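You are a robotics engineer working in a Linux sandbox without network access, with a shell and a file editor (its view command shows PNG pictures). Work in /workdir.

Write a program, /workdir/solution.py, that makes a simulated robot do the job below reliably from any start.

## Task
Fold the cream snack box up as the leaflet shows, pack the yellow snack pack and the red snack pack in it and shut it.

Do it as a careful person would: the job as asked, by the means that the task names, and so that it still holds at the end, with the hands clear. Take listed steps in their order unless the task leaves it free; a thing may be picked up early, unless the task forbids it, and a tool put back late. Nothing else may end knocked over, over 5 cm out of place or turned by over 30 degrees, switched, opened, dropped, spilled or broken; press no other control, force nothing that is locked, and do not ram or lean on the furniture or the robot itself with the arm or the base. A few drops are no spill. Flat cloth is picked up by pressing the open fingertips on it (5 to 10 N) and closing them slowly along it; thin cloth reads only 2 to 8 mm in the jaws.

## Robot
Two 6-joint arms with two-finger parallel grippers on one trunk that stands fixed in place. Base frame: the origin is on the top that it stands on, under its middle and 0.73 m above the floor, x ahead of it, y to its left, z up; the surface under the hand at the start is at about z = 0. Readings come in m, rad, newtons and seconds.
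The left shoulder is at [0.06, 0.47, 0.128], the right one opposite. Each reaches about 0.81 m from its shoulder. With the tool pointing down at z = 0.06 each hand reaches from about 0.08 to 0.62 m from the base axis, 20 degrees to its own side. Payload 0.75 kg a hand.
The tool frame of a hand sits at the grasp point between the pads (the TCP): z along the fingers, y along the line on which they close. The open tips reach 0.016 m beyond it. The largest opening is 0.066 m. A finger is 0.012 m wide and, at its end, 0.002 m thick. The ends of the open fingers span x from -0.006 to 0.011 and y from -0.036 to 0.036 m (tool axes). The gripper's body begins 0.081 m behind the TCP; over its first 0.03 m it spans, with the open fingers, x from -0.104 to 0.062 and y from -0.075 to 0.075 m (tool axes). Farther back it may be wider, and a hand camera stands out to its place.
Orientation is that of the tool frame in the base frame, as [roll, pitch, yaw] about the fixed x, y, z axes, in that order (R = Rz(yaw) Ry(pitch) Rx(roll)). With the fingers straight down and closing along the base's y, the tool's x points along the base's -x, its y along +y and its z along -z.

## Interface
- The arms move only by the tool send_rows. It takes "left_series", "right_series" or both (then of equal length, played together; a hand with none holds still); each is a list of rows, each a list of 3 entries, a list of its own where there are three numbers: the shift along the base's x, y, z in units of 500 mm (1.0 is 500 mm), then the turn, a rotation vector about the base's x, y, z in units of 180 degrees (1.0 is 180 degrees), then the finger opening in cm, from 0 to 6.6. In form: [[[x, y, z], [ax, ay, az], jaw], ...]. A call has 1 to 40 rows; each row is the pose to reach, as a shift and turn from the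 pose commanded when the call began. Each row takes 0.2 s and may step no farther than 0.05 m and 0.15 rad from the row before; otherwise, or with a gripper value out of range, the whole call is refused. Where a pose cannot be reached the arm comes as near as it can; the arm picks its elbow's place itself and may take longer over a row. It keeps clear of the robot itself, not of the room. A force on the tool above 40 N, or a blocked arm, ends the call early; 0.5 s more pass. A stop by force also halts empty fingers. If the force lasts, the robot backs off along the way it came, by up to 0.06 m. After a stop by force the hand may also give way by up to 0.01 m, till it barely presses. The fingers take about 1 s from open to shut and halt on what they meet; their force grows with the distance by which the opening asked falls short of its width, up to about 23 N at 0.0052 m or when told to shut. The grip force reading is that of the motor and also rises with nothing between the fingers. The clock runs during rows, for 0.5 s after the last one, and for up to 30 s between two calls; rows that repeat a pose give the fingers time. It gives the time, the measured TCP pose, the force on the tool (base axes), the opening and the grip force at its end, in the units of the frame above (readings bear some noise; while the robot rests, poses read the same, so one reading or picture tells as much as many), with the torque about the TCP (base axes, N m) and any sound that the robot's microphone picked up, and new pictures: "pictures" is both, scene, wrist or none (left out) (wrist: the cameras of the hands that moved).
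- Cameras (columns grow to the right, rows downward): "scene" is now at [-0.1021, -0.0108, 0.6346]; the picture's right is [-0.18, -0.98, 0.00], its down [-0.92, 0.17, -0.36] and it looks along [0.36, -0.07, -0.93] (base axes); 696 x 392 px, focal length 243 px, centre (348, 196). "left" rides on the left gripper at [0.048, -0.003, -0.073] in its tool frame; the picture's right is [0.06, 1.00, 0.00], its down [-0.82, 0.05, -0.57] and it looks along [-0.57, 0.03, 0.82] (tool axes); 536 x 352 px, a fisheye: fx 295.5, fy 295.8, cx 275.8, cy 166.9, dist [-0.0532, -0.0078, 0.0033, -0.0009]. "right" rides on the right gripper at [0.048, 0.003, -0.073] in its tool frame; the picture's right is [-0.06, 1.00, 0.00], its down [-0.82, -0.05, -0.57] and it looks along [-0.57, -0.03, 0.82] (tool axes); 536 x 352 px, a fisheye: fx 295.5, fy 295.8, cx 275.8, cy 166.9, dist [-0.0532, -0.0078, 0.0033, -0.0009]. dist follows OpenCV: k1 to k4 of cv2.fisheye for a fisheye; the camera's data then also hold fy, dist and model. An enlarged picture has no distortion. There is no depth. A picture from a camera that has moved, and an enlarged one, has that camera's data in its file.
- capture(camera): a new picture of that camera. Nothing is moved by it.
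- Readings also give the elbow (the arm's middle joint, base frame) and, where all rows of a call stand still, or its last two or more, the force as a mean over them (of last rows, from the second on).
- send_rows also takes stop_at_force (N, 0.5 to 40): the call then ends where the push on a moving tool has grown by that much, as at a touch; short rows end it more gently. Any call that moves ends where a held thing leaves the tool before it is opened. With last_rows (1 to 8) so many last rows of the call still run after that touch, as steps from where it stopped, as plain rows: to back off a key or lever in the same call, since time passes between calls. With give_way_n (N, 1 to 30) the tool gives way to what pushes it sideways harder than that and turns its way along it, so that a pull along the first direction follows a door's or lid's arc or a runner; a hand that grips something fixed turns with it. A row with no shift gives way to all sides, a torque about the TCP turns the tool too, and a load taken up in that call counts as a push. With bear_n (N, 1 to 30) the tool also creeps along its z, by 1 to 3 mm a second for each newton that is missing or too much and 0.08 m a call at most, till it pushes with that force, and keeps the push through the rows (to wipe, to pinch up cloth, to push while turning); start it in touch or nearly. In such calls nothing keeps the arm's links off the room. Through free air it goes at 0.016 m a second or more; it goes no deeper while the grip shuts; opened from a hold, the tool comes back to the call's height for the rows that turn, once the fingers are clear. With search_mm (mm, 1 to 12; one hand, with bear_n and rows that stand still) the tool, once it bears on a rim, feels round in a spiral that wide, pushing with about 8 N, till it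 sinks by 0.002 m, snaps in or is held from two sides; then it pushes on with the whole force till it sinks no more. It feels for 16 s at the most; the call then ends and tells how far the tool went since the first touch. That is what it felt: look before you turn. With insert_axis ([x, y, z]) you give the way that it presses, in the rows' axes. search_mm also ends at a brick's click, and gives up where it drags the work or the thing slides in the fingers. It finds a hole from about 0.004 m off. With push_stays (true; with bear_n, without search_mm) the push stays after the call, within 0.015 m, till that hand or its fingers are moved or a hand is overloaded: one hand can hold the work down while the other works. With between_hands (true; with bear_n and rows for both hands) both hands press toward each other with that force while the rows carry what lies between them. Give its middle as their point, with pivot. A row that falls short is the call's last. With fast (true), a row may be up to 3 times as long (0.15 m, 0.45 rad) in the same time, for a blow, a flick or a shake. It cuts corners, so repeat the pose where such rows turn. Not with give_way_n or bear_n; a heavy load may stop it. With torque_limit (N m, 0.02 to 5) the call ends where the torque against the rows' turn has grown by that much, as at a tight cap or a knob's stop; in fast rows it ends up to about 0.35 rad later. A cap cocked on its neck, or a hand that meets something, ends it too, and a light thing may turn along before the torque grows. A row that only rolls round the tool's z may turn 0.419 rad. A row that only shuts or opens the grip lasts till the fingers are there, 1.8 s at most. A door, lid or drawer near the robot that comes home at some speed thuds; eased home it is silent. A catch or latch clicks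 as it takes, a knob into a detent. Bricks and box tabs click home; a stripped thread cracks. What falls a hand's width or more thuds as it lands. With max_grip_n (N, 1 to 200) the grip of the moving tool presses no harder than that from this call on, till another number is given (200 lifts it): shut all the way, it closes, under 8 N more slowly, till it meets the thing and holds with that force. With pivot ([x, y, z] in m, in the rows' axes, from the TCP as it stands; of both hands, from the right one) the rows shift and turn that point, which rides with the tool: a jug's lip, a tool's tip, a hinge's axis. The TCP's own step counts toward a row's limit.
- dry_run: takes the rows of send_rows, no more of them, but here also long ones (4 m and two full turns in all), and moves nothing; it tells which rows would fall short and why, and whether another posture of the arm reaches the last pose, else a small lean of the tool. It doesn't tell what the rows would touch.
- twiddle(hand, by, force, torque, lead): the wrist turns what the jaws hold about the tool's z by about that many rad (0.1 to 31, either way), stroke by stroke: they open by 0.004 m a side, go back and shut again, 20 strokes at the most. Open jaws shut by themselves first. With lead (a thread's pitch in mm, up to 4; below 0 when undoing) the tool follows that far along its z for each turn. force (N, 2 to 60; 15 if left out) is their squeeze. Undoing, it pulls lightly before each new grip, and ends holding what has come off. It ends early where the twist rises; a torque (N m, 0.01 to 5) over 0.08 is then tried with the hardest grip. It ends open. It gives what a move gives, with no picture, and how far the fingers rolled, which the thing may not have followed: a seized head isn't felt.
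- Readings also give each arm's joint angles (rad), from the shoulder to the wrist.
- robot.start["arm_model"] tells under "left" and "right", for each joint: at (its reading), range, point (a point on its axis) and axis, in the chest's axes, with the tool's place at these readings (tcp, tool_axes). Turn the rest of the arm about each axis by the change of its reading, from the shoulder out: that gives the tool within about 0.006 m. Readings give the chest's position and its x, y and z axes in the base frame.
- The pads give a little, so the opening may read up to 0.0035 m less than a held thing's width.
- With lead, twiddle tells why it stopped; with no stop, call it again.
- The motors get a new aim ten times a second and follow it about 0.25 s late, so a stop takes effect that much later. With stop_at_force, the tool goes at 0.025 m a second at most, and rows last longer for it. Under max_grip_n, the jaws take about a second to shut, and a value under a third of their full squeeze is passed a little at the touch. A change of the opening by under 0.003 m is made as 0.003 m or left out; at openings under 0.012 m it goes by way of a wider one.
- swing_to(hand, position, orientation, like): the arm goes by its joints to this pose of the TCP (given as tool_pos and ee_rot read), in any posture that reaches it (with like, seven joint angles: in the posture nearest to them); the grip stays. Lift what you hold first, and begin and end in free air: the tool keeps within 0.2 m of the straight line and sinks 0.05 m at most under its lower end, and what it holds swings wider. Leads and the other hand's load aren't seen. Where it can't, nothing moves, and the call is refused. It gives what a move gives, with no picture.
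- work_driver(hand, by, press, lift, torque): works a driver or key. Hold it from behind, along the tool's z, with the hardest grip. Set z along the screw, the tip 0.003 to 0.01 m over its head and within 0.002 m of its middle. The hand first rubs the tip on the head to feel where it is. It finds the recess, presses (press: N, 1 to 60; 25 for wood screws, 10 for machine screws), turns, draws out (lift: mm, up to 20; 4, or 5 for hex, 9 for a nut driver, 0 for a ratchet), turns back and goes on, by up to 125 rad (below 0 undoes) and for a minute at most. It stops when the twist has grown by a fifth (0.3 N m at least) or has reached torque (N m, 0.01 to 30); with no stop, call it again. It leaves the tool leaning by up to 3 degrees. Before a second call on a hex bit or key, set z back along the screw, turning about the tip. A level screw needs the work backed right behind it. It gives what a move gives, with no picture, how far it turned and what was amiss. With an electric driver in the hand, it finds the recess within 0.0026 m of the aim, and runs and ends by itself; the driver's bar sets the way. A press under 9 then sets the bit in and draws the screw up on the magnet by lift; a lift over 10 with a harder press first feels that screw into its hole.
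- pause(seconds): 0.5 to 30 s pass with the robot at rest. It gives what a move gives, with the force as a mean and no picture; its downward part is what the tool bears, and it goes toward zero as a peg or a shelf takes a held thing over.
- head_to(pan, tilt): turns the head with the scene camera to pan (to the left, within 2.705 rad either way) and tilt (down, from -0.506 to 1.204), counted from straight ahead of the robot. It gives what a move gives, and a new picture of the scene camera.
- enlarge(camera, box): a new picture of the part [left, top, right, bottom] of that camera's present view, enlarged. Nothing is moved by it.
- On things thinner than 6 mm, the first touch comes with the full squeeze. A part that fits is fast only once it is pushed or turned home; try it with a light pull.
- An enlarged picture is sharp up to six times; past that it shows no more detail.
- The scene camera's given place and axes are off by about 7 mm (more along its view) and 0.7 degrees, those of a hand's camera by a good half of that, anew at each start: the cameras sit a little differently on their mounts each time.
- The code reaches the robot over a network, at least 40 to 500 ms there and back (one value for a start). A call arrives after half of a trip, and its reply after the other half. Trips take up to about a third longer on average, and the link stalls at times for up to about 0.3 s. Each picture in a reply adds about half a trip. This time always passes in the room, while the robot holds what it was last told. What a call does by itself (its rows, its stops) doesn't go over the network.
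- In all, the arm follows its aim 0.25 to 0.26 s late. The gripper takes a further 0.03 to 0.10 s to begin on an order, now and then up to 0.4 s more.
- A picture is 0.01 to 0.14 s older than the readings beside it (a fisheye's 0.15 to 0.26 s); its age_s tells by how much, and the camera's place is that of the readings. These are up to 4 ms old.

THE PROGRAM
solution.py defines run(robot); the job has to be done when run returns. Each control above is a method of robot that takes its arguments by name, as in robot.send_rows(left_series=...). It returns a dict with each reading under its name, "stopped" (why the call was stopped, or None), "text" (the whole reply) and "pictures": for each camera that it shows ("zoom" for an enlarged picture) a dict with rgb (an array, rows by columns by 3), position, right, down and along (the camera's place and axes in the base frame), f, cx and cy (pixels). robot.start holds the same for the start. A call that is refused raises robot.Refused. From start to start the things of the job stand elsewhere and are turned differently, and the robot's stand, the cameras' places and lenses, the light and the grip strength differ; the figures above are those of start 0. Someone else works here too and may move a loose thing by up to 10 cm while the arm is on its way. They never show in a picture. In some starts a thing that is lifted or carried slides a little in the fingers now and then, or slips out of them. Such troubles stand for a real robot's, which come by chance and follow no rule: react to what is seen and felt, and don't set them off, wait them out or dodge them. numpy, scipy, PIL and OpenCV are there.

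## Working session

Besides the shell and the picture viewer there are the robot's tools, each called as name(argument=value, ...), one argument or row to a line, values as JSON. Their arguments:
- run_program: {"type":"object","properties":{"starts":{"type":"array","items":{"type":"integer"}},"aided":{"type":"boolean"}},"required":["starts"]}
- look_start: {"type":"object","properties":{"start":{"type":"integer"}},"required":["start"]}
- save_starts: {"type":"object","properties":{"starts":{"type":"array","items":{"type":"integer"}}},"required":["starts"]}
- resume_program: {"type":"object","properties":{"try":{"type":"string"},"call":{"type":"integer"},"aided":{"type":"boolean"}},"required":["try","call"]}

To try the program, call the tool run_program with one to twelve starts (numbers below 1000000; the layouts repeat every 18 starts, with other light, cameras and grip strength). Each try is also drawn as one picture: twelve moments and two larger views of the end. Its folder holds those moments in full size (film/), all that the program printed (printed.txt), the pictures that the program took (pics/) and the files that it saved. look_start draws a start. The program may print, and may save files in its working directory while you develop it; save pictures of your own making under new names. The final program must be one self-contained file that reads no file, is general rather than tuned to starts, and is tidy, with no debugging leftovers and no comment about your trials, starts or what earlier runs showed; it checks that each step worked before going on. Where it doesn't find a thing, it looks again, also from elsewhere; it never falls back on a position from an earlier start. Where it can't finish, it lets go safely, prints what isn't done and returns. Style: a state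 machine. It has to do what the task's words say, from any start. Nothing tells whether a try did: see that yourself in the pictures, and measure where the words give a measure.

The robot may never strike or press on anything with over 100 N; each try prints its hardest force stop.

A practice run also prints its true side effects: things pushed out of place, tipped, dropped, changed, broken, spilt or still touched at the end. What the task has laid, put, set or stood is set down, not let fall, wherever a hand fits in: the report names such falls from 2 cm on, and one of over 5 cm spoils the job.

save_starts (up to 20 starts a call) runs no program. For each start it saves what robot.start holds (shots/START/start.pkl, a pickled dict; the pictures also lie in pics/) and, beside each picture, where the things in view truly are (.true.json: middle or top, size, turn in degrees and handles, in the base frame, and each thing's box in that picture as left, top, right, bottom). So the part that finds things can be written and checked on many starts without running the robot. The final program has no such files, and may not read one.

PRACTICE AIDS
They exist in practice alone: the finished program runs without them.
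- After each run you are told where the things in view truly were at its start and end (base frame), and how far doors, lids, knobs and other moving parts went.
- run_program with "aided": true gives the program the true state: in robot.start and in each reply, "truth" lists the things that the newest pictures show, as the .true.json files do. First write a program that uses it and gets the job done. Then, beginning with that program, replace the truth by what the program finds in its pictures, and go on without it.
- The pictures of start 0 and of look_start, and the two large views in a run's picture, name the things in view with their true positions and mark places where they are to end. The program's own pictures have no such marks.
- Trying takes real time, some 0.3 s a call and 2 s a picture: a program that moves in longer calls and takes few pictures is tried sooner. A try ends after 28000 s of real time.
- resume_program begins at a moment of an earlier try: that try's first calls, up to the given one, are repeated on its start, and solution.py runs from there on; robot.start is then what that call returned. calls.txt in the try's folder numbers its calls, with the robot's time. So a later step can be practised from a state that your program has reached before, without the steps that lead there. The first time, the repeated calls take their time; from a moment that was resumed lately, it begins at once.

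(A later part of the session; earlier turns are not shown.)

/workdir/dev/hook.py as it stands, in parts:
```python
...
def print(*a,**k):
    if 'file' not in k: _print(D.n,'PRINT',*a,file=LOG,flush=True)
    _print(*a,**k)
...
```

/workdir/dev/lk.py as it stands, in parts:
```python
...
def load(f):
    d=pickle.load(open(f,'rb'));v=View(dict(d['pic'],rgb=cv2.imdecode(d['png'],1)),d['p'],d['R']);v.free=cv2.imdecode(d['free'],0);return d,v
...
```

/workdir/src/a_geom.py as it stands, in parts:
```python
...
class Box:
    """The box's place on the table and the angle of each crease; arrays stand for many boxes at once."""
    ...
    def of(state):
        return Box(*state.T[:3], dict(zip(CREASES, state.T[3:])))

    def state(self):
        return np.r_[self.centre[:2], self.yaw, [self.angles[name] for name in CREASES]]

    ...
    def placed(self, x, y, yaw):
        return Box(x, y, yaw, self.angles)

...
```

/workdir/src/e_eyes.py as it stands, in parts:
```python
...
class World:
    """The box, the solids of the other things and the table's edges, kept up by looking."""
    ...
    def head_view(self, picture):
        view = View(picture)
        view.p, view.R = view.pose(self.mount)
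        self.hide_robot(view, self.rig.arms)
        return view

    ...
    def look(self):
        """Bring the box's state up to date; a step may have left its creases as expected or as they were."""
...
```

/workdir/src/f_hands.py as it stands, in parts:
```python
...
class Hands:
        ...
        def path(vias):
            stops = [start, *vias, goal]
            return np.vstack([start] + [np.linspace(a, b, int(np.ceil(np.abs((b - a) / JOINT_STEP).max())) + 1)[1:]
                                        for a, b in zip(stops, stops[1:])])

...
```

run_program(
  starts=[9,10,11,17,19,34],
  aided=true,
)

```text
start 9: the program ran to its end; ended at 2239 s after 898 calls; force stops 0; side effects: none; picture: runs/083_start9/film.png
truly, at the start (base frame, m): cream snack box middle [0.115, -0.201, 0.002], turned -167.0 degrees; yellow snack pack middle [0.161, 0.184, 0.02], turned -17.0 degrees; cream snack box inside top [0.115, -0.203, 0.003], turned -167.0 degrees; red snack pack middle [0.252, 0.159, 0.02], turned -13.0 degrees; cream snack box left front ear middle [0.206, -0.065, 0.002], turned to -0.0 degrees (shut 90.0, open 0.0); small board middle [0.206, 0.171, 0.005], turned -15.0 degrees; box leaflet middle [0.445, -0.189, 0.133], turned -93.0 degrees; cream snack box left side middle [0.231, -0.174, 0.002], turned to 0.0 degrees (shut 90.0, open 0.0); cream snack box inner wall middle [0.077, -0.036, 0.002], turned to -0.0 degrees (shut 90.0, open 0.0); cream snack box wall top middle [0.083, -0.064, 0.002], turned to -0.0 degrees (shut 90.0, open 0.0); cream snack box left back ear middle [0.256, -0.283, 0.002], turned to 0.0 degrees (shut 90.0, open 0.0); cream snack box front wall middle [0.089, -0.092, 0.002], turned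 to -0.0 degrees (shut 90.0, open 0.0); cream snack box back wall middle [0.14, -0.311, 0.002], turned to -0.0 degrees (shut 90.0, open 0.0); cream snack box left lid wing middle [0.272, -0.393, 0.002], turned to 0.0 degrees (shut 90.0, open 0.0); cream snack box lid middle [0.164, -0.415, 0.002], turned to 0.0 degrees (shut 90.0, open 0.0); cream snack box right front ear middle [-0.027, -0.119, 0.002], turned to -0.0 degrees (shut 90.0, open 0.0)
truly, at the end (base frame, m): cream snack box middle [0.233, -0.08, 0.002], turned 115.0 degrees; yellow snack pack middle [0.263, -0.105, 0.014], turned -64.0 degrees; cream snack box inside top [0.232, -0.08, 0.003], turned 115.0 degrees; red snack pack middle [0.23, -0.038, 0.014], turned -64.0 degrees; box leaflet middle [0.446, -0.189, 0.133], turned -93.0 degrees; cream snack box left lid wing middle [0.269, -0.162, 0.042], turned to 90.1 degrees (shut 90.0, open 0.0); cream snack box left side middle [0.273, -0.165, 0.027], turned to 90.0 degrees (shut 90.0, open 0.0)
truly, parts that move: cream snack box left front ear turns from 90 (shut) to 0 (open) degrees: -0 at the start, -45.5 to 149.7 on the way, 89.6 at the end; cream snack box left side turns from 90 (shut) to 0 (open) degrees: 0 at the start, 0 to 150.9 on the way, 90 at the end; cream snack box inner wall turns from 90 (shut) to 0 (open) degrees: -0 at the start, -0 to 110.3 on the way, 90.5 at the end; cream snack box wall top turns from 90 (shut) to 0 (open) degrees: -0 at the start, -0 to 97.6 on the way, 88.6 at the end; cream snack box left back ear turns from 90 (shut) to 0 (open) degrees: 0 at the start, -45.5 to 145.5 on the way, 89.4 at the end; cream snack box front wall turns from 90 (shut) to 0 (open) degrees: -0 at the start, -0.1 to 90.5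 on the way, 89.4 at the end; cream snack box back wall turns from 90 (shut) to 0 (open) degrees: -0 at the start, -2 to 90.5 on the way, 87 at the end; cream snack box left lid wing turns from 90 (shut) to 0 (open) degrees: 0 at the start, 0 to 158.8 on the way, 90.1 at the end
While shutting the lid: stopped in row 1 (left hand): the arm was blocked; the commanded pose is now the measured one
While shutting the lid: the box is not to be made out
The box is folded, packed and shut.

start 10: the program did not end by itself; ended at 289 s after 115 calls; force stops 0; side effects: none; picture: runs/083_start10/film.png
truly, at the start (base frame, m): cream snack box middle [0.06, -0.191, 0.002], turned -177.0 degrees; yellow snack pack middle [0.051, 0.173, 0.02], turned 24.0 degrees; cream snack box inside top [0.06, -0.193, 0.003], turned -177.0 degrees; red snack pack middle [0.136, 0.214, 0.02], turned 28.0 degrees; box leaflet middle [0.454, -0.15, 0.133], turned -87.0 degrees; cream snack box left lid wing middle [0.181, -0.408, 0.002], turned to 0.0 degrees (shut 90.0, open 0.0); cream snack box left back ear middle [0.185, -0.297, 0.002], turned to 0.0 degrees (shut 90.0, open 0.0); cream snack box left side middle [0.18, -0.185, 0.002], turned to 0.0 degrees (shut 90.0, open 0.0); cream snack box lid middle [0.071, -0.41, 0.002], turned to 0.0 degrees (shut 90.0, open 0.0); cream snack box lid flap middle [0.077, -0.513, 0.002], turned to 0.0 degrees (shut 90.0, open 0.0); cream snack box back wall middle [0.066, -0.303, 0.002], turned to -0.0 degrees (shut 90.0, open 0.0)
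truly, at the end (base frame, m): cream snack box middle [0.101, -0.191, 0.002], turned 162.0 degrees; yellow snack pack middle [0.051, 0.173, 0.02], turned 24.0 degrees; cream snack box inside top [0.101, -0.193, 0.003], turned 162.0 degrees; red snack pack middle [0.136, 0.214, 0.02], turned 28.0 degrees; cream snack box left back ear middle [0.18, -0.334, 0.002], turned to 0.1 degrees (shut 90.0, open 0.0); box leaflet middle [0.454, -0.15, 0.133], turned -87.0 degrees; cream snack box left lid wing middle [0.136, -0.436, 0.002], turned to 0.1 degrees (shut 90.0, open 0.0); cream snack box left side middle [0.215, -0.228, 0.002], turned to 0.2 degrees (shut 90.0, open 0.0)
truly, parts that move: cream snack box left lid wing turns from 90 (shut) to 0 (open) degrees: 0 at the start, 0 to 0.1 on the way, 0.1 at the end; cream snack box left back ear turns from 90 (shut) to 0 (open) degrees: 0 at the start, 0 to 0.1 on the way, 0.1 at the end; cream snack box left side turns from 90 (shut) to 0 (open) degrees: 0 at the start, 0 to 0.2 on the way, 0.2 at the end; cream snack box lid turns from 90 (shut) to 0 (open) degrees: 0 at the start, 0 to 0 on the way, 0 at the end; cream snack box lid flap turns from 90 (shut) to 0 (open) degrees: 0 at the start, 0 to 0 on the way, 0 at the end; cream snack box back wall turns from 90 (shut) to 0 (open) degrees: -0 at the start, -0 to -0 on the way, -0 at the end; cream snack box left front ear turns from 90 (shut) to 0 (open) degrees: -0 at the start, -0 to 0.1 on the way, 0.1 at the end; cream snack box inner wall turns from 90 (shut) to 0 (open) degrees: -0 at the start, -0 to -0 on the way, -0 at the end

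start 11: the program ran to its end; ended at 2163 s after 959 calls; force stops 0; side effects: none; picture: runs/083_start11/film.png
truly, at the start (base frame, m): cream snack box middle [0.09, -0.181, 0.002], turned 164.0 degrees; yellow snack pack middle [0.193, 0.211, 0.02], turned -93.0 degrees; cream snack box inside top [0.09, -0.183, 0.003], turned 164.0 degrees; red snack pack middle [0.191, 0.117, 0.02], turned -89.0 degrees; cream snack box left front ear middle [0.235, -0.104, 0.002], turned to -0.0 degrees (shut 90.0, open 0.0); cream snack box inner wall middle [0.135, -0.018, 0.002], turned to -0.0 degrees (shut 90.0, open 0.0); small board middle [0.192, 0.164, 0.005], turned -91.0 degrees; cream snack box wall top middle [0.128, -0.045, 0.002], turned to -0.0 degrees (shut 90.0, open 0.0); box leaflet middle [0.474, -0.171, 0.133], turned -95.0 degrees; cream snack box front wall middle [0.12, -0.073, 0.002], turned to -0.0 degrees (shut 90.0, open 0.0); cream snack box left side middle [0.205, -0.213, 0.002], turned to 0.0 degrees (shut 90.0, open 0.0); cream snack box left back ear middle [0.175, -0.321, 0.002], turned to 0.0 degrees (shut 90.0, open 0.0); cream snack box right front ear middle [0.005, -0.041, 0.002], turned to -0.0 degrees (shut 90.0, open 0.0); cream snack box left lid wing middle [0.136, -0.425, 0.002], turned to 0.0 degrees (shut 90.0, open 0.0); cream snack box back wall middle [0.06, -0.289, 0.002], turned to -0.0 degrees (shut 90.0, open 0.0); cream snack box right side middle [-0.025, -0.149, 0.002], turned to 0.0 degrees (shut 90.0, open 0.0)
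truly, at the end (base frame, m): cream snack box middle [0.222, -0.016, 0.002], turned 179.0 degrees; yellow snack pack middle [0.257, -0.03, 0.014], turned -2.0 degrees; cream snack box inside top [0.222, -0.018, 0.003], turned 179.0 degrees; red snack pack middle [0.186, -0.025, 0.014], turned -2.0 degrees; box leaflet middle [0.474, -0.171, 0.133], turned -95.0 degrees
truly, parts that move: cream snack box left front ear turns from 90 (shut) to 0 (open) degrees: -0 at the start, -25.3 to 158.4 on the way, 89.6 at the end; cream snack box inner wall turns from 90 (shut) to 0 (open) degrees: -0 at the start, -0 to 111.2 on the way, 89 at the end; cream snack box wall top turns from 90 (shut) to 0 (open) degrees: -0 at the start, -0.1 to 97.7 on the way, 90.2 at the end; cream snack box front wall turns from 90 (shut) to 0 (open) degrees: -0 at the start, -0.1 to 90.6 on the way, 89.4 at the end; cream snack box left side turns from 90 (shut) to 0 (open) degrees: 0 at the start, 0 to 145.2 on the way, 91 at the end; cream snack box left back ear turns from 90 (shut) to 0 (open) degrees: 0 at the start, -25.2 to 156.1 on the way, 89.5 at the end; cream snack box right front ear turns from 90 (shut) to 0 (open) degrees: -0 at the start, -45.4 to 160.8 on the way, 89.6 at the end; cream snack box left lid wing turns from 90 (shut) to 0 (open) degrees: 0 at the start, 0 to 168.3 on the way, 98.7 at the end
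While packing the snack packs: a pose was out of reach
While packing the snack packs: the box has been moved
The box is folded, packed and shut.

start 17: the program ran to its end; ended at 2059 s after 928 calls; force stops 0; side effects: none; picture: runs/083_start17/film.png
truly, at the start (base frame, m): cream snack box middle [0.115, -0.244, 0.002], turned 145.0 degrees; yellow snack pack middle [0.202, 0.132, 0.02], turned -35.0 degrees; cream snack box inside top [0.114, -0.245, 0.003], turned 145.0 degrees; red snack pack middle [0.281, 0.081, 0.02], turned -31.0 degrees; cream snack box left side middle [0.213, -0.313, 0.002], turned to 0.0 degrees (shut 90.0, open 0.0); cream snack box left back ear middle [0.148, -0.404, 0.002], turned to 0.0 degrees (shut 90.0, open 0.0); box leaflet middle [0.489, -0.222, 0.133], turned -90.0 degrees; cream snack box left front ear middle [0.278, -0.221, 0.002], turned to -0.0 degrees (shut 90.0, open 0.0); cream snack box back wall middle [0.05, -0.335, 0.002], turned to -0.0 degrees (shut 90.0, open 0.0); cream snack box front wall middle [0.18, -0.152, 0.002], turned to -0.0 degrees (shut 90.0, open 0.0); cream snack box wall top middle [0.196, -0.128, 0.002], turned to -0.0 degrees (shut 90.0, open 0.0); cream snack box lid middle [-0.011, -0.423, 0.002], turned to -0.0 degrees (shut 90.0, open 0.0); cream snack box inner wall middle [0.213, -0.105, 0.002], turned to -0.0 degrees (shut 90.0, open 0.0)
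truly, at the end (base frame, m): cream snack box middle [0.311, -0.184, 0.002], turned -6.0 degrees; cream snack box inside top [0.312, -0.183, 0.003], turned -6.0 degrees; cream snack box wall top middle [0.302, -0.267, 0.053], turned to 90.7 degrees (shut 90.0, open 0.0); cream snack box right front ear middle [0.367, -0.274, 0.027], turned to 89.6 degrees (shut 90.0, open 0.0); cream snack box front wall middle [0.302, -0.271, 0.027], turned to 89.4 degrees (shut 90.0, open 0.0); cream snack box lid flap middle [0.303, -0.259, 0.033], turned to 87.6 degrees (shut 90.0, open 0.0); cream snack box inner wall middle [0.303, -0.264, 0.027], turned to 88.5 degrees (shut 90.0, open 0.0); cream snack box left front ear middle [0.239, -0.26, 0.027], turned to 89.6 degrees (shut 90.0, open 0.0); cream snack box right lid wing middle [0.401, -0.19, 0.033], turned to 88.9 degrees (shut 90.0, open 0.0); cream snack box right side middle [0.405, -0.195, 0.027], turned to 89.8 degrees (shut 90.0, open 0.0); cream snack box lid middle [0.312, -0.177, 0.053], turned to 92.0 degrees (shut 90.0, open 0.0); box leaflet middle [0.564, -0.183, 0.133], turned -72.0 degrees; cream snack box left lid wing middle [0.223, -0.171, 0.033], turned to 90.9 degrees (shut 90.0, open 0.0); cream snack box left side middle [0.219, -0.174, 0.027], turned to 91.1 degrees (shut 90.0, open 0.0)
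truly, parts that move: cream snack box left side turns from 90 (shut) to 0 (open) degrees: 0 at the start, 0 to 147.8 on the way, 91.1 at the end; cream snack box left back ear turns from 90 (shut) to 0 (open) degrees: 0 at the start, -32.1 to 155.8 on the way, 89.5 at the end; cream snack box left front ear turns from 90 (shut) to 0 (open) degrees: -0 at the start, -32.1 to 157.1 on the way, 89.6 at the end; cream snack box back wall turns from 90 (shut) to 0 (open) degrees: -0 at the start, -2 to 90.5 on the way, 87.5 at the end; cream snack box front wall turns from 90 (shut) to 0 (open) degrees: -0 at the start, -0.1 to 90.6 on the way, 89.4 at the end; cream snack box wall top turns from 90 (shut) to 0 (open) degrees: -0 at the start, -0.2 to 97.4 on the way, 90.7 at the end; cream snack box lid turns from 90 (shut) to 0 (open) degrees: -0 at the start, -1.3 to 92 on the way, 92 at the end; cream snack box inner wall turns from 90 (shut) to 0 (open) degrees: -0 at the start, -0 to 111.4 on the way, 88.5 at the end
While shutting the lid: a pose was out of reach
The box is folded, packed and shut.

start 19: the program did not end by itself; ended at 1725 s after 716 calls; force stops 1, the hardest at 40 N; side effects: none; picture: runs/083_start19/film.png
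truly, at the start (base frame, m): cream snack box middle [0.104, -0.173, 0.002], turned 162.0 degrees; yellow snack pack middle [0.176, 0.221, 0.02], turned 107.0 degrees; cream snack box inside top [0.104, -0.174, 0.003], turned 162.0 degrees; red snack pack middle [0.145, 0.31, 0.02], turned 111.0 degrees; box leaflet middle [0.481, -0.107, 0.133], turned -100.0 degrees; cream snack box left front ear middle [0.253, -0.102, 0.002], turned to -0.0 degrees (shut 90.0, open 0.0); cream snack box left side middle [0.218, -0.209, 0.002], turned to 0.0 degrees (shut 90.0, open 0.0); cream snack box inner wall middle [0.157, -0.011, 0.002], turned to -0.0 degrees (shut 90.0, open 0.0); small board middle [0.161, 0.266, 0.005], turned 109.0 degrees; cream snack box left back ear middle [0.184, -0.316, 0.002], turned to 0.0 degrees (shut 90.0, open 0.0); cream snack box wall top middle [0.148, -0.038, 0.002], turned to -0.0 degrees (shut 90.0, open 0.0); cream snack box front wall middle [0.139, -0.066, 0.002], turned to -0.0 degrees (shut 90.0, open 0.0); cream snack box back wall middle [0.07, -0.279, 0.002], turned to -0.0 degrees (shut 90.0, open 0.0); cream snack box left lid wing middle [0.14, -0.418, 0.002], turned to 0.0 degrees (shut 90.0, open 0.0); cream snack box right front ear middle [0.025, -0.029, 0.002], turned to -0.0 degrees (shut 90.0, open 0.0); cream snack box right side middle [-0.009, -0.136, 0.002], turned to 0.0 degrees (shut 90.0, open 0.0)
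truly, at the end (base frame, m): cream snack box middle [0.297, 0.221, 0.009], turned -174.0 degrees; yellow snack pack middle [0.265, 0.201, 0.024], turned 179.0 degrees; cream snack box inside top [0.297, 0.22, 0.01], turned -174.0 degrees; red snack pack middle [0.336, 0.204, 0.018], turned -167.0 degrees; cream snack box wall top middle [0.292, 0.305, 0.059], turned to 94.8 degrees (shut 90.0, open 0.0); cream snack box front wall middle [0.29, 0.308, 0.034], turned to 89.5 degrees (shut 90.0, open 0.0); cream snack box inner wall middle [0.29, 0.301, 0.034], turned to 84.4 degrees (shut 90.0, open 0.0); cream snack box lid flap middle [0.322, 0.139, 0.213], turned to 67.5 degrees (shut 90.0, open 0.0); cream snack box left side middle [0.392, 0.232, 0.027], turned to 90.8 degrees (shut 90.0, open 0.0); cream snack box left lid wing middle [0.404, 0.139, 0.121], turned to 93.7 degrees (shut 90.0, open 0.0); cream snack box lid middle [0.318, 0.11, 0.127], turned to 48.8 degrees (shut 90.0, open 0.0); cream snack box right side middle [0.206, 0.211, 0.041], turned to 89.9 degrees (shut 90.0, open 0.0); cream snack box right lid wing middle [0.228, 0.12, 0.135], turned to 92.0 degrees (shut 90.0, open 0.0); small board middle [0.161, 0.266, 0.005], turned 109.0 degrees; box leaflet middle [0.495, -0.105, 0.133], turned -97.0 degrees
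truly, parts that move: cream snack box left front ear turns from 90 (shut) to 0 (open) degrees: -0 at the start, -48 to 156.4 on the way, 89.6 at the end; cream snack box left side turns from 90 (shut) to 0 (open) degrees: 0 at the start, 0 to 151.6 on the way, 90.8 at the end; cream snack box inner wall turns from 90 (shut) to 0 (open) degrees: -0 at the start, -0 to 111.5 on the way, 84.4 at the end; cream snack box left back ear turns from 90 (shut) to 0 (open) degrees: 0 at the start, -47.9 to 147.3 on the way, 87.6 at the end; cream snack box wall top turns from 90 (shut) to 0 (open) degrees: -0 at the start, -0 to 98.1 on the way, 94.8 at the end; cream snack box front wall turns from 90 (shut) to 0 (open) degrees: -0 at the start, -0.1 to 90.6 on the way, 89.5 at the end; cream snack box back wall turns from 90 (shut) to 0 (open) degrees: -0 at the start, -1.9 to 90.5 on the way, 68.1 at the end; cream snack box left lid wing turns from 90 (shut) to 0 (open) degrees: 0 at the start, 0 to 161.2 on the way, 93.7 at the end
While shutting the lid: stopped in row 1 (left hand): the force on the tool passed its limit at 40 N (the readings are from after the stop); the commanded pose is now the measured one
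While shutting the lid: the box is not to be made out
While shutting the lid: the box is not to be made out
While shutting the lid: the box is not to be made out

start 34: the program ran to its end; ended at 2058 s after 974 calls; force stops 2, the hardest at 40 N; side effects: none; picture: runs/083_start34/film.png
truly, at the start (base frame, m): cream snack box middle [0.082, -0.209, 0.002], turned 178.0 degrees; yellow snack pack middle [0.146, 0.174, 0.02], turned -37.0 degrees; cream snack box inside top [0.082, -0.211, 0.003], turned 178.0 degrees; red snack pack middle [0.222, 0.12, 0.02], turned -33.0 degrees; box leaflet middle [0.416, -0.258, 0.133], turned -91.0 degrees; cream snack box left back ear middle [0.198, -0.325, 0.002], turned to 0.0 degrees (shut 90.0, open 0.0); cream snack box left lid wing middle [0.185, -0.435, 0.002], turned to 0.0 degrees (shut 90.0, open 0.0); cream snack box left side middle [0.202, -0.213, 0.002], turned to 0.0 degrees (shut 90.0, open 0.0); cream snack box lid middle [0.075, -0.428, 0.002], turned to 0.0 degrees (shut 90.0, open 0.0); cream snack box back wall middle [0.079, -0.321, 0.002], turned to -0.0 degrees (shut 90.0, open 0.0); cream snack box lid flap middle [0.072, -0.531, 0.002], turned to 0.0 degrees (shut 90.0, open 0.0); small board middle [0.184, 0.147, 0.005], turned -35.0 degrees; cream snack box left front ear middle [0.205, -0.101, 0.002], turned to -0.0 degrees (shut 90.0, open 0.0)
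truly, at the end (base frame, m): cream snack box middle [0.115, -0.176, 0.002], turned -52.0 degrees; yellow snack pack middle [0.102, -0.136, 0.014], turned -52.0 degrees; red snack pack middle [0.148, -0.195, 0.014], turned -52.0 degrees; box leaflet middle [0.416, -0.258, 0.133], turned -91.0 degrees; cream snack box right lid wing middle [0.173, -0.243, 0.032], turned to 91.9 degrees (shut 90.0, open 0.0); cream snack box right side middle [0.173, -0.25, 0.027], turned to 89.9 degrees (shut 90.0, open 0.0)
truly, parts that move: cream snack box left back ear turns from 90 (shut) to 0 (open) degrees: 0 at the start, -42.4 to 149.2 on the way, 89.5 at the end; cream snack box left lid wing turns from 90 (shut) to 0 (open) degrees: 0 at the start, 0 to 158.4 on the way, 92.2 at the end; cream snack box left side turns from 90 (shut) to 0 (open) degrees: 0 at the start, 0 to 150 on the way, 91 at the end; cream snack box lid turns from 90 (shut) to 0 (open) degrees: 0 at the start, -1.4 to 92.6 on the way, 92.6 at the end; cream snack box back wall turns from 90 (shut) to 0 (open) degrees: -0 at the start, -2.2 to 90.5 on the way, 87.5 at the end; cream snack box lid flap turns from 90 (shut) to 0 (open) degrees: 0 at the start, 0 to 116.6 on the way, 87.1 at the end; cream snack box left front ear turns from 90 (shut) to 0 (open) degrees: -0 at the start, -42.4 to 146.8 on the way, 89.6 at the end; cream snack box inner wall turns from 90 (shut) to 0 (open) degrees: -0 at the start, -0 to 112.9 on the way, 84.3 at the end
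While raising the sides: stopped in row 4 (left hand): the force on the tool passed its limit at 40 N (the readings are from after the stop); the commanded pose is now the measured one
While raising the sides: stopped in row 5 (left hand): the force on the tool passed its limit at 40 N (the readings are from after the stop); the commanded pose is now the measured one
While packing the snack packs: the box has been moved
While packing the snack packs: the box has been moved
While packing the snack packs: the box has been moved
The box is folded, packed and shut.
```

```bash
cd /workdir; cat /tmp/p3.txt | cut -c1-420; for s in 10 19; do echo == $s; tail -5 runs/083_start$s/printed.txt; tail -12 runs/083_start$s/log.txt | cut -c1-260; tail -3 runs/083_start$s/calls.txt | cut -c1-200; done; cat lq.sh
```

```text
0 124,-226,-169: Ralr0.2 RaLSr0.2 [15.0>159,-164,-214] Rarr0.1 RaRSr0.1 EaLBr0.1 EaRBr0.1 EaRFl0.2 EaLFr0.2 RaLS2r0.1 RaRS2r0.1 [138.5>134,-149,-244] TiFr0.0 RaFl0.2 RoFl0.2 TiBl0.3 RaBr0.1 [12.0>169,-59,-219] TwLWr0.1 [12.0>194,-74,-204] TwRWr0.3 [2.0>120,-139,-114] CrRWr0.3 [12.0>184,-99,-75] CrLWl0.1 [14.5>120,-124,-45] TwPl0.2 Payl0.0 [12.0>194,-74,0] Parl0.0 ShLl0.1 PrLr0.0 50s
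2 85,-192,161: Ralr0.1 RaLSr0.2 [54.8>159,-174,146] Rarr0.1 RaRSr0.1 EaLBr0.1 EaRBr0.1 EaRFl0.2 EaLFr0.7 RaRS2l0.1 RaLS2r0.1 [162.2>130,-149,110] TiFr0.1 RaFl0.3 RoFl0.2 TiBl0.2 RaBr0.9 [12.0>184,-89,140] TwLWr0.1 [2.3>229,-84,179] TwRWr0.0 [12.0>169,-114,284] CrLWl0.1 [12.0>120,-114,239] CrRWr0.4 TwPr0.3 Payl0.1 [12.0>209,-99,179] Parl0.1 ShLr0.3 PrLr0.0 46s
3 98,-185,149: Ralr0.1 RaLSr0.1 [30.3>155,-184,154] Rarr0.2 RaRSr0.2 EaLBr0.1 EaRBr0.2 EaLFr0.6 [1.4>95,-159,115] EaRFl0.1 RaRS2l0.1 RaLS2r0.1 TiFr0.0 RaFl0.3 RoFl0.2 [6.8>194,-74,130] TiBl0.1 RaBr0.1 TwLWr0.5 [12.0>205,-49,190] TwRWr0.1 [12.0>194,-149,85] CrLWr1.1 [12.6>169,-49,145] CrRWr1.9 [1.1>169,-84,130] TwPr0.2 Payl0.0 Parl0.5 ShLr0.1 PrLr0.0 56s
4 31,-185,145: [26.8>110,-214,180] Rarr0.2 Ralr0.2 RaLSr0.2 RaRSr0.5 EaLBr0.2 [3.4>80,-139,195] EaRBr0.1 EaLFl0.1 [33.3>169,-209,201] [2.8>70,-164,102] EaRFl0.2 RaRS2l0.1 RaLS2r0.2 TiFr0.1 RaFl0.4 [3.3>159,-99,162] RoFl0.2 [33.7>169,-99,132] TiBl0.2 RaBr0.1 [1.3>169,-64,156] TwLWr0.1 TwRWr0.3 [2.0>60,-174,96] CrRWl0.6 [12.0>155,-189,72] CrLWr0.4 [2.5>155,-99,126] TwPr0.1 Payl0.1 Parl0.7 ShLr0.1 PrLr0.0 68s
5 124,232,-20: Rarl0.3 RaRSl0.2 [18.9>180,150,55] Ralr0.1 RaLSr0.1 EaRBl0.1 EaLBl0.2 EaLFr0.1 [20.6>134,150,64] EaRFl0.4 RaLS2r0.1 RaRS2l0.1 TiFl0.0 RaFr0.2 RoFr0.2 TiBr0.3 RaBl0.1 [12.0>169,40,4] TwLWl0.0 TwRWl0.3 [1.9>194,225,-100] CrRWr0.4 [12.0>180,85,-50] CrLWl0.3 TwPl0.2 Payr0.0 Parr0.1 ShLl0.3 PrLl0.0 53s
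6 135,-140,-180: Ralr0.1 RaLSr0.1 [78.6>155,-164,-215] Rarr0.1 RaRSr0.1 EaLBr0.1 EaRBr0.1 EaRFl0.2 EaLFr0.2 RaLS2r0.1 RaRS2r0.1 [103.1>105,-139,-240] TiFr0.0 RaFl0.2 RoFl0.2 [5.3>205,-74,-225] TiBl0.1 RaBr0.1 TwLWr0.1 [8.7>229,-64,-174] TwRWr0.1 [12.0>155,-124,-75] CrLWl0.1 [12.0>130,-114,-120] CrRWr0.3 TwPr0.3 Payl0.1 [12.0>229,-39,-180] Parl0.0 ShLr0.1 PrLl0.0 48s
7 131,-195,-175: Ralr0.1 RaLSr0.1 Rarr0.6 RaRSr0.6 EaLBr0.4 [2.2>184,-174,-175] EaRBr0.5 EaLFl0.2 [5.4>130,-139,-244] EaRFl0.1 RaRS2l0.1 RaLS2r0.1 TiFr0.0 RaFl0.3 RoFl0.3 TiBl0.4 RaBr0.5 [12.0>194,-64,-223] TwLWr0.0 [12.0>194,-24,-193] TwRWr0.3 [2.0>155,-139,-118] CrRWr0.2 [12.0>180,-34,-73] CrLWl0.1 [15.0>159,-89,-142] TwPr0.1 Payl0.1 Parl0.2 [1.6>194,-99,-232] ShLr0.1 PrLr0.0 50s
8 218,135,9: Rall0.1 Rarl0.1 RaRSl0.1 RaLSl0.2 EaLBl0.1 EaRBl0.1 EaLFr0.1 EaRFl0.2 RaRS2l0.1 RaLS2l0.1 [41.5>180,140,-101] TiFr0.0 RaFl0.1 RoFl0.2 TiBr0.0 RaBr0.4 TwLWl0.0 [5.3>169,15,-92] TwRWr0.0 CrRWr0.1 CrLWl0.1 [12.0>209,100,-137] TwPr0.2 Payr0.0 [1.6>254,25,-176] Parr0.0 ShLr0.1 PrLl0.0 72s
12 108,-270,169: Ralr0.4 [1.4>105,-209,184] Rarr0.2 RaLSl0.4 RaRSr0.5 EaLBr0.2 [4.0>60,-174,184] EaRBr0.1 EaLFl0.2 [12.9>95,-224,189] EaRFr1.3 RaLS2l0.1 RaRS2r0.4 [130.7>80,-149,114] TiFr0.0 RaFl0.3 RoFl0.3 [15.5>155,-139,114] TiBl0.1 RaBr0.3 [12.0>155,-74,144] TwLWr0.0 [2.0>180,-39,180] TwRWr0.0 [5.0>294,140,105] CrRWl0.5 [12.0>294,100,45] CrLWl1.9 [1.8>234,65,-53] TwPl0.3 Payl0.0 Parl0.0 ShLl0.4 PrLl0.0 67s
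13 95,-253,-168: [2.6>70,-174,-173] Ralr0.3 RaLSl0.3 [11.9>120,-214,-183] Rarr0.4 RaRSr0.2 EaLBr0.2 [1.9>70,-174,-173] EaRBr0.2 EaLFl0.2 [10.4>95,-214,-173] EaRFr1.6 RaLS2r0.1 RaRS2r0.2 [77.9>70,-149,-239] TiFr0.6 RaFl0.5 [1.1>145,-114,-194] RoFl0.3 [57.5>145,-139,-254] TiBl0.1 [2.7>134,-164,-248] RaBr0.7 [12.0>145,-89,-212] TwLWr0.3 [1.6>169,-49,-183] TwRWr0.0 [3.0>169,-39,-203] CrRWr1.9 CrLWr3.1 [2.4>130,-114,-233]
14 188,69,-7: [3.8>120,200,-7] Rarl0.1 RaRSl0.1 Rall0.1 RaLSl0.2 EaRBl0.2 [3.6>194,150,-37] EaLBl0.2 EaRFr0.2 EaLFl0.3 RaLS2l0.2 RaRS2l0.2 [5.8>145,135,-112] TiFr0.1 RaFl0.1 RoFl0.4 TiBl0.0 RaBr0.8 TwLWl0.0 [8.7>184,85,-52] CrLWl0.1 [12.0>184,0,-91] TwRWr0.0 CrRWr0.1 [12.0>169,85,-46] TwPl0.1 Payr0.0 Parr0.7 ShLl0.4 PrLl0.0 95s
15 115,-211,162: Ralr0.1 RaLSr0.2 [5.8>194,-199,162] Rarr0.2 RaRSl0.2 EaLBr0.1 EaRBr0.2 EaLFr0.2 EaRFl0.5 RaRS2l0.1 RaLS2r0.2 [149.9>134,-149,111] TiFr0.1 RaFl0.3 RoFl0.2 TiBl0.2 RaBr1.0 [12.0>159,-74,156] TwLWr0.2 TwRWr0.4 [2.0>169,-139,236] CrRWr0.3 [12.0>130,-139,287] CrLWl0.4 [12.0>159,-124,218] TwPr0.1 Payl0.1 Parr0.1 ShLr0.8 PrLr0.0 44s
== 10
11 survey @56,-186,-177 e-3,5,-0.0 l455,-144e5 b90,196 r132,216e4 y48,175e4 edges []
101   look @56,-186,-177 e-3,5,-0.0 0.97 
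  cal l 10 off [ 0.3  0.4 -0.7 -0.8  2.7 -0.2] shift [ 2.9  6.3 -0.2] cam [-3.6 -0.8 -1. ] miss 0.8 1.3
  cal r 10 off [ 0.6 -0.1  0.1 -2.  -1.2  0.7] shift [-5.6  5.   0.1] cam [-2.7 -2.9 -0.8] miss 0.8 1.7
101 Drag for Raise left side a little to 95,-174,92 99.7 l[5 3] r[ 3 -2]
113 266.2 s enlarge
114 273.9 s enlarge
115 288.4 s enlarge
== 19
While shutting the lid: stopped in row 1 (left hand): the force on the tool passed its limit at 40 N (the readings are from after the stop); the commanded pose is now the measured one
While shutting the lid: the box is not to be made out
While shutting the lid: the box is not to be made out
While shutting the lid: the box is not to be made out
671   look LB90(85) RB90(86) T95(80) I84(99) B90 L42 @297,89,-175 e14,3,-0.5 0.86 x3
676     astride l [ 11.2 -85.  117.5] e [ 1.1 -0.   1.2] F [ 0.4 -2.3 -1.6] w43 B90 L64 P67
678   look LB90(85) RB90(86) T95(80) I84(99) L63 @298,58,-174 e14,3,-0.9 0.89 x3
681     tuck l [  1.3 -68.5  97.2] e [ -9.8 -13.7  -1. ] F [-1.2 13.5 -7.9] w41 B87 L85 P108
!! 686 stopped in row 1 (left hand): the force on the tool passed its limit at 40 N (the readings are from after the  < play1982 settle406
686 PRINT While shutting the lid: stopped in row 1 (left hand): the force on the tool passed its limit at 40 N (the readings are from after the stop); the commanded pose is now the measured one
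701   look LB88(85) T95(80) I84(99) B87(90) L49(64) LW94 RW92 @298,58,-174 e2,-162,-0.9 tilt4 0.08 x8
701 PRINT While shutting the lid: the box is not to be made out
706   look RB86? T95(80) I84(99) B90? L49(64) @298,58,-174 e2,-162,-0.9 tilt4 0.09 x8
706 PRINT While shutting the lid: the box is not to be made out
711   look T95(80) I84(99) L49(64) @298,58,-174 e2,-162,-0.9 tilt4 0.08 x8
711 PRINT While shutting the lid: the box is not to be made out
714 1698.4 s enlarge
715 1712.1 s enlarge
716 1724.6 s enlarge
#!/bin/bash
# lq.sh run from-pattern [width]: compact log from the first line that matches
sed -E 's/ +/ /g; s/\[ /[/g; s/ \]/]/g; s/ e-?[0-9]+,-?[0-9]+,-?[0-9.]+//; s/hand out of reach, approached as far as the arm can: row [0-9, ]*/OOR /; s/the force on the tool passed its limit at/F/; s/\(the readings.*//; s/; the commanded.*//' runs/$1/log.txt | grep -v "PRINT.*\(out of reach\|stopped in\)" | awk -v p="$2" '$0~p{f=1} f' | cut -c1-${3:-120}
```

```bash
cd /workdir; dmesg 2>/dev/null | tail -5; cat /sys/fs/cgroup/memory.events /sys/fs/cgroup/memory.max /sys/fs/cgroup/memory.peak 2>/dev/null; free -m; ls runs/083_start10 | head -30; cat runs/083_start10/printed.txt | tail; ls -la runs/083_start10/pics | tail -6; tail -12 runs/083_start10/calls.txt; ls -la --time-style=full-iso runs/083_start10/log.txt runs/083_start19/log.txt runs/083_start9/log.txt; grep took runs/083*/log.txt
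```

```text
               total        used        free      shared  buff/cache   available
Mem:            3984         382        3433          13         401        3602
Swap:              0           0           0
calls.txt
film
film.png
log.txt
look0101.pkl
pics
printed.txt
sights.pkl
snap0101.pkl
solution.py
-rw-r--r-- 1 agent agent    193 Jan  1  1970 138_zoom.json
-rw-r--r-- 1 agent agent 377121 Jan  1  1970 138_zoom.png
-rw-r--r-- 1 agent agent    193 Jan  1  1970 139_zoom.json
-rw-r--r-- 1 agent agent 372581 Jan  1  1970 139_zoom.png
-rw-r--r-- 1 agent agent    194 Jan  1  1970 140_zoom.json
-rw-r--r-- 1 agent agent 354725 Jan  1  1970 140_zoom.png
104 244.6 s capture
105 247.1 s send_rows
106 249.1 s send_rows
107 253.7 s send_rows
108 255.1 s send_rows
109 257.1 s send_rows
110 262.1 s send_rows
111 265.5 s send_rows
112 265.7 s capture
113 266.2 s enlarge
114 273.9 s enlarge
115 288.4 s enlarge
-rw-r--r-- 1 agent agent  408 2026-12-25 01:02:41.826482904 +0000 runs/083_start10/log.txt
-rw-r--r-- 1 agent agent 7185 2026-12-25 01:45:53.459021654 +0000 runs/083_start19/log.txt
-rw-r--r-- 1 agent agent 9039 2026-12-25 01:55:21.753271639 +0000 runs/083_start9/log.txt
runs/083_start11/log.txt:took 3535s, 959 calls, clock 2162 {'send_rows': 2553, 'swing_to': 14, 'head_to': 6, 'enlarge': 63, 'capture': 251, 'pause': 284}
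runs/083_start17/log.txt:took 3479s, 928 calls, clock 2058 {'send_rows': 2467, 'swing_to': 6, 'head_to': 6, 'enlarge': 94, 'capture': 197, 'pause': 271}
runs/083_start34/log.txt:took 3414s, 974 calls, clock 2057 {'send_rows': 2476, 'swing_to': 11, 'head_to': 20, 'enlarge': 75, 'capture': 233, 'pause': 241}
runs/083_start9/log.txt:took 3564s, 898 calls, clock 2238 {'send_rows': 2583, 'swing_to': 9, 'head_to': 7, 'enlarge': 91, 'capture': 272, 'pause': 259}
```

View /workdir/runs/083_start10/film.png

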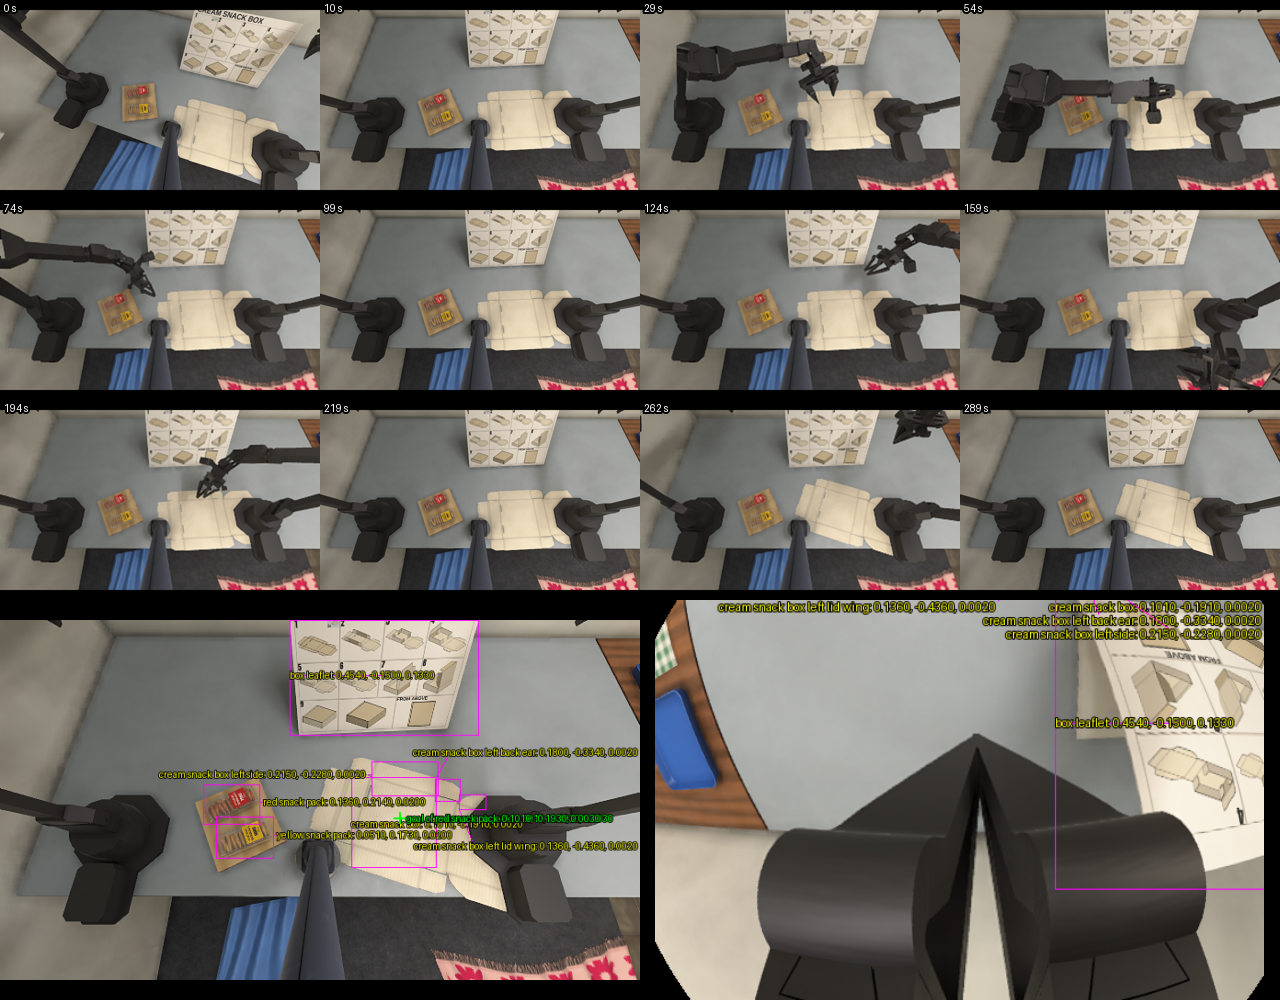

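```bash
cd /workdir; export OMP_NUM_THREADS=1 OPENBLAS_NUM_THREADS=1; ls runs/083_start10/pics | tail -12 | tr '\n' ' '; cat runs/083_start10/pics/140_zoom.json; python - <<'E'
import pickle,glob,json,time,resource,sys
sys.path.insert(0,'dev')
from lk import *
s=pickle.load(open('runs/083_start10/snap0101.pkl','rb'))
for k,v in s['things'].items(): print(k,[(np.round(c*1e3),round(np.degrees(np.arctan2(R[1,0],R[0,0])))) for c,R,_ in v])
def pic(n):
    f=glob.glob('runs/083_start10/pics/%03d_*.png'%n)[0];d=json.load(open(f[:-3]+'json'));d['rgb']=cv2.imread(f)[...,::-1].copy();return d
print(pic(140)['rgb'].shape,pic(137)['rgb'].shape)
class R: arms=[]
w=World(R());w.mount=s['mount'];w.box=Box.of(s['box']).placed(.095,-.174,np.radians(92));w.things,w.spots=s['things'],s['spots']
rss=lambda:resource.getrusage(0).ru_maxrss//1024
def wide(pan=None): w.head=w.head_view(pic(137));return w.head
it=iter((138,139,140,140))
def zoom(*a): print('zoom',rss(),'MB',time.process_time());return w.head_view(pic(next(it)))
w.wide=wide;w.zoom=zoom
try: w.look()
except Retry as e: print(e)
print(rss(),'MB',time.process_time(),w.box.state()[:3]*[1e3,1e3,57.3])
E
```

```text
124_zoom.json 124_zoom.png 128_scene.json 128_scene.png 137_scene.json 137_scene.png 138_zoom.json 138_zoom.png 139_zoom.json 139_zoom.png 140_zoom.json 140_zoom.png {"position": [-0.1011, 0.0001, 0.6346], "right": [0.0021, -1.0, 0.0], "down": [-0.932, -0.0019, -0.3624], "along": [0.3624, 0.0008, -0.932], "f": 598.0, "cx": 113.2, "cy": 120.5, "age_s": 0.023}leaflet [(array([ 504., -142.,  132.]), -87), (array([ 407., -148.,  132.]), -87)]
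yellow [(array([ 48., 176.,  20.]), 24)]
red [(array([133., 216.,  20.]), 28)]
board [(array([ 90., 196.,   5.]), 26)]
(392, 696, 3) (392, 696, 3)
zoom 101 MB 0.349423918
zoom 551 MB 13.778655711
zoom 615 MB 27.147294407
740 MB 32.563046951 [  98.2 -185.7  162. ]
```

```bash
cd /workdir; export OMP_NUM_THREADS=1 OPENBLAS_NUM_THREADS=1; cat > /tmp/mem.py <<'E'
import pickle,glob,json,time,resource,sys,gc
sys.path.insert(0,'dev')
from lk import *
s=pickle.load(open('runs/083_start10/snap0101.pkl','rb'))
def pic(n):
    f=glob.glob('runs/083_start10/pics/%03d_*.png'%n)[0];d=json.load(open(f[:-3]+'json'));d['rgb']=cv2.imread(f)[...,::-1].copy();return d
class R: arms=[]
w=World(R());w.mount=s['mount'];w.box=Box.of(s['box']).placed(.095,-.174,np.radians(92));w.things,w.spots=s['things'],s['spots']
rss=lambda:resource.getrusage(0).ru_maxrss//1024
V=[]
def show(): print([(k,str(f.dtype)[-2:]) for v in [w.head]+V[-1:] for k,f in v.fields.items()] if hasattr(w.head,'fields') else '')
def wide(pan=None): w.head=w.head_view(pic(137));return w.head
it=iter((138,139,140,140))
def zoom(*a): print('zoom',rss(),'MB',time.process_time());show();V[:]=[w.head_view(pic(next(it)))];return V[0]
w.wide=wide;w.zoom=zoom
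try: w.look()
except Retry as e: print(e)
print(rss(),'MB',time.process_time(),w.box.state()[:3]*[1e3,1e3,57.3]);show()
E
python /tmp/mem.py; python -c "import numpy,cv2;print(numpy.__version__,cv2.__version__)"
```

```text
zoom 101 MB 0.278565607
[]
zoom 551 MB 11.898365503
[((np.float64(3.0), 0.035), '64'), ((np.float64(1.5), 0.035), '64'), ((np.float64(0.8), 0.035), '64'), ((np.float64(0.5), 0.035), '64'), ((1.0, 0.035), '32'), ((np.float64(2.2), 0.035), '64'), ((np.float64(1.1), 0.035), '64'), ((np.float64(0.6), 0.035), '64'), ((np.float64(0.5), 0.035), '64'), ((1.0, 0.035), '32'), ((0.0, 0.15), '32'), ((0.0, 0.035), '32'), ((1.2, 0.035), '32'), ((2.4, 0.035), '32')]
zoom 615 MB 24.058266863
[((np.float64(3.0), 0.035), '64'), ((np.float64(1.5), 0.035), '64'), ((np.float64(0.8), 0.035), '64'), ((np.float64(0.5), 0.035), '64'), ((1.0, 0.035), '32'), ((np.float64(3.8), 0.035), '64'), ((np.float64(1.9), 0.035), '64'), ((np.float64(0.9), 0.035), '64'), ((np.float64(2.0), 0.035), '64'), ((np.float64(1.0), 0.035), '64'), ((np.float64(0.5), 0.035), '64'), ((0.0, 0.15), '32'), ((0.0, 0.035), '32'), ((1.2, 0.035), '32'), ((2.4, 0.035), '32')]
740 MB 29.182459014 [  98.2 -185.7  162. ]
[((np.float64(3.0), 0.035), '64'), ((np.float64(1.5), 0.035), '64'), ((np.float64(0.8), 0.035), '64'), ((np.float64(0.5), 0.035), '64'), ((1.0, 0.035), '32'), ((np.float64(3.8), 0.035), '64'), ((np.float64(1.9), 0.035), '64'), ((np.float64(0.9), 0.035), '64'), ((np.float64(2.4), 0.035), '64'), ((np.float64(1.2), 0.035), '64'), ((np.float64(0.6), 0.035), '64'), ((np.float64(2.6), 0.035), '64'), ((np.float64(1.3), 0.035), '64'), ((np.float64(0.6), 0.035), '64'), ((np.float64(0.5), 0.035), '64'), ((1.0, 0.035), '32'), ((0.0, 0.15), '32'), ((0.0, 0.035), '32'), ((1.2, 0.035), '32'), ((2.4, 0.035), '32')]
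2.3.5 4.12.0
```

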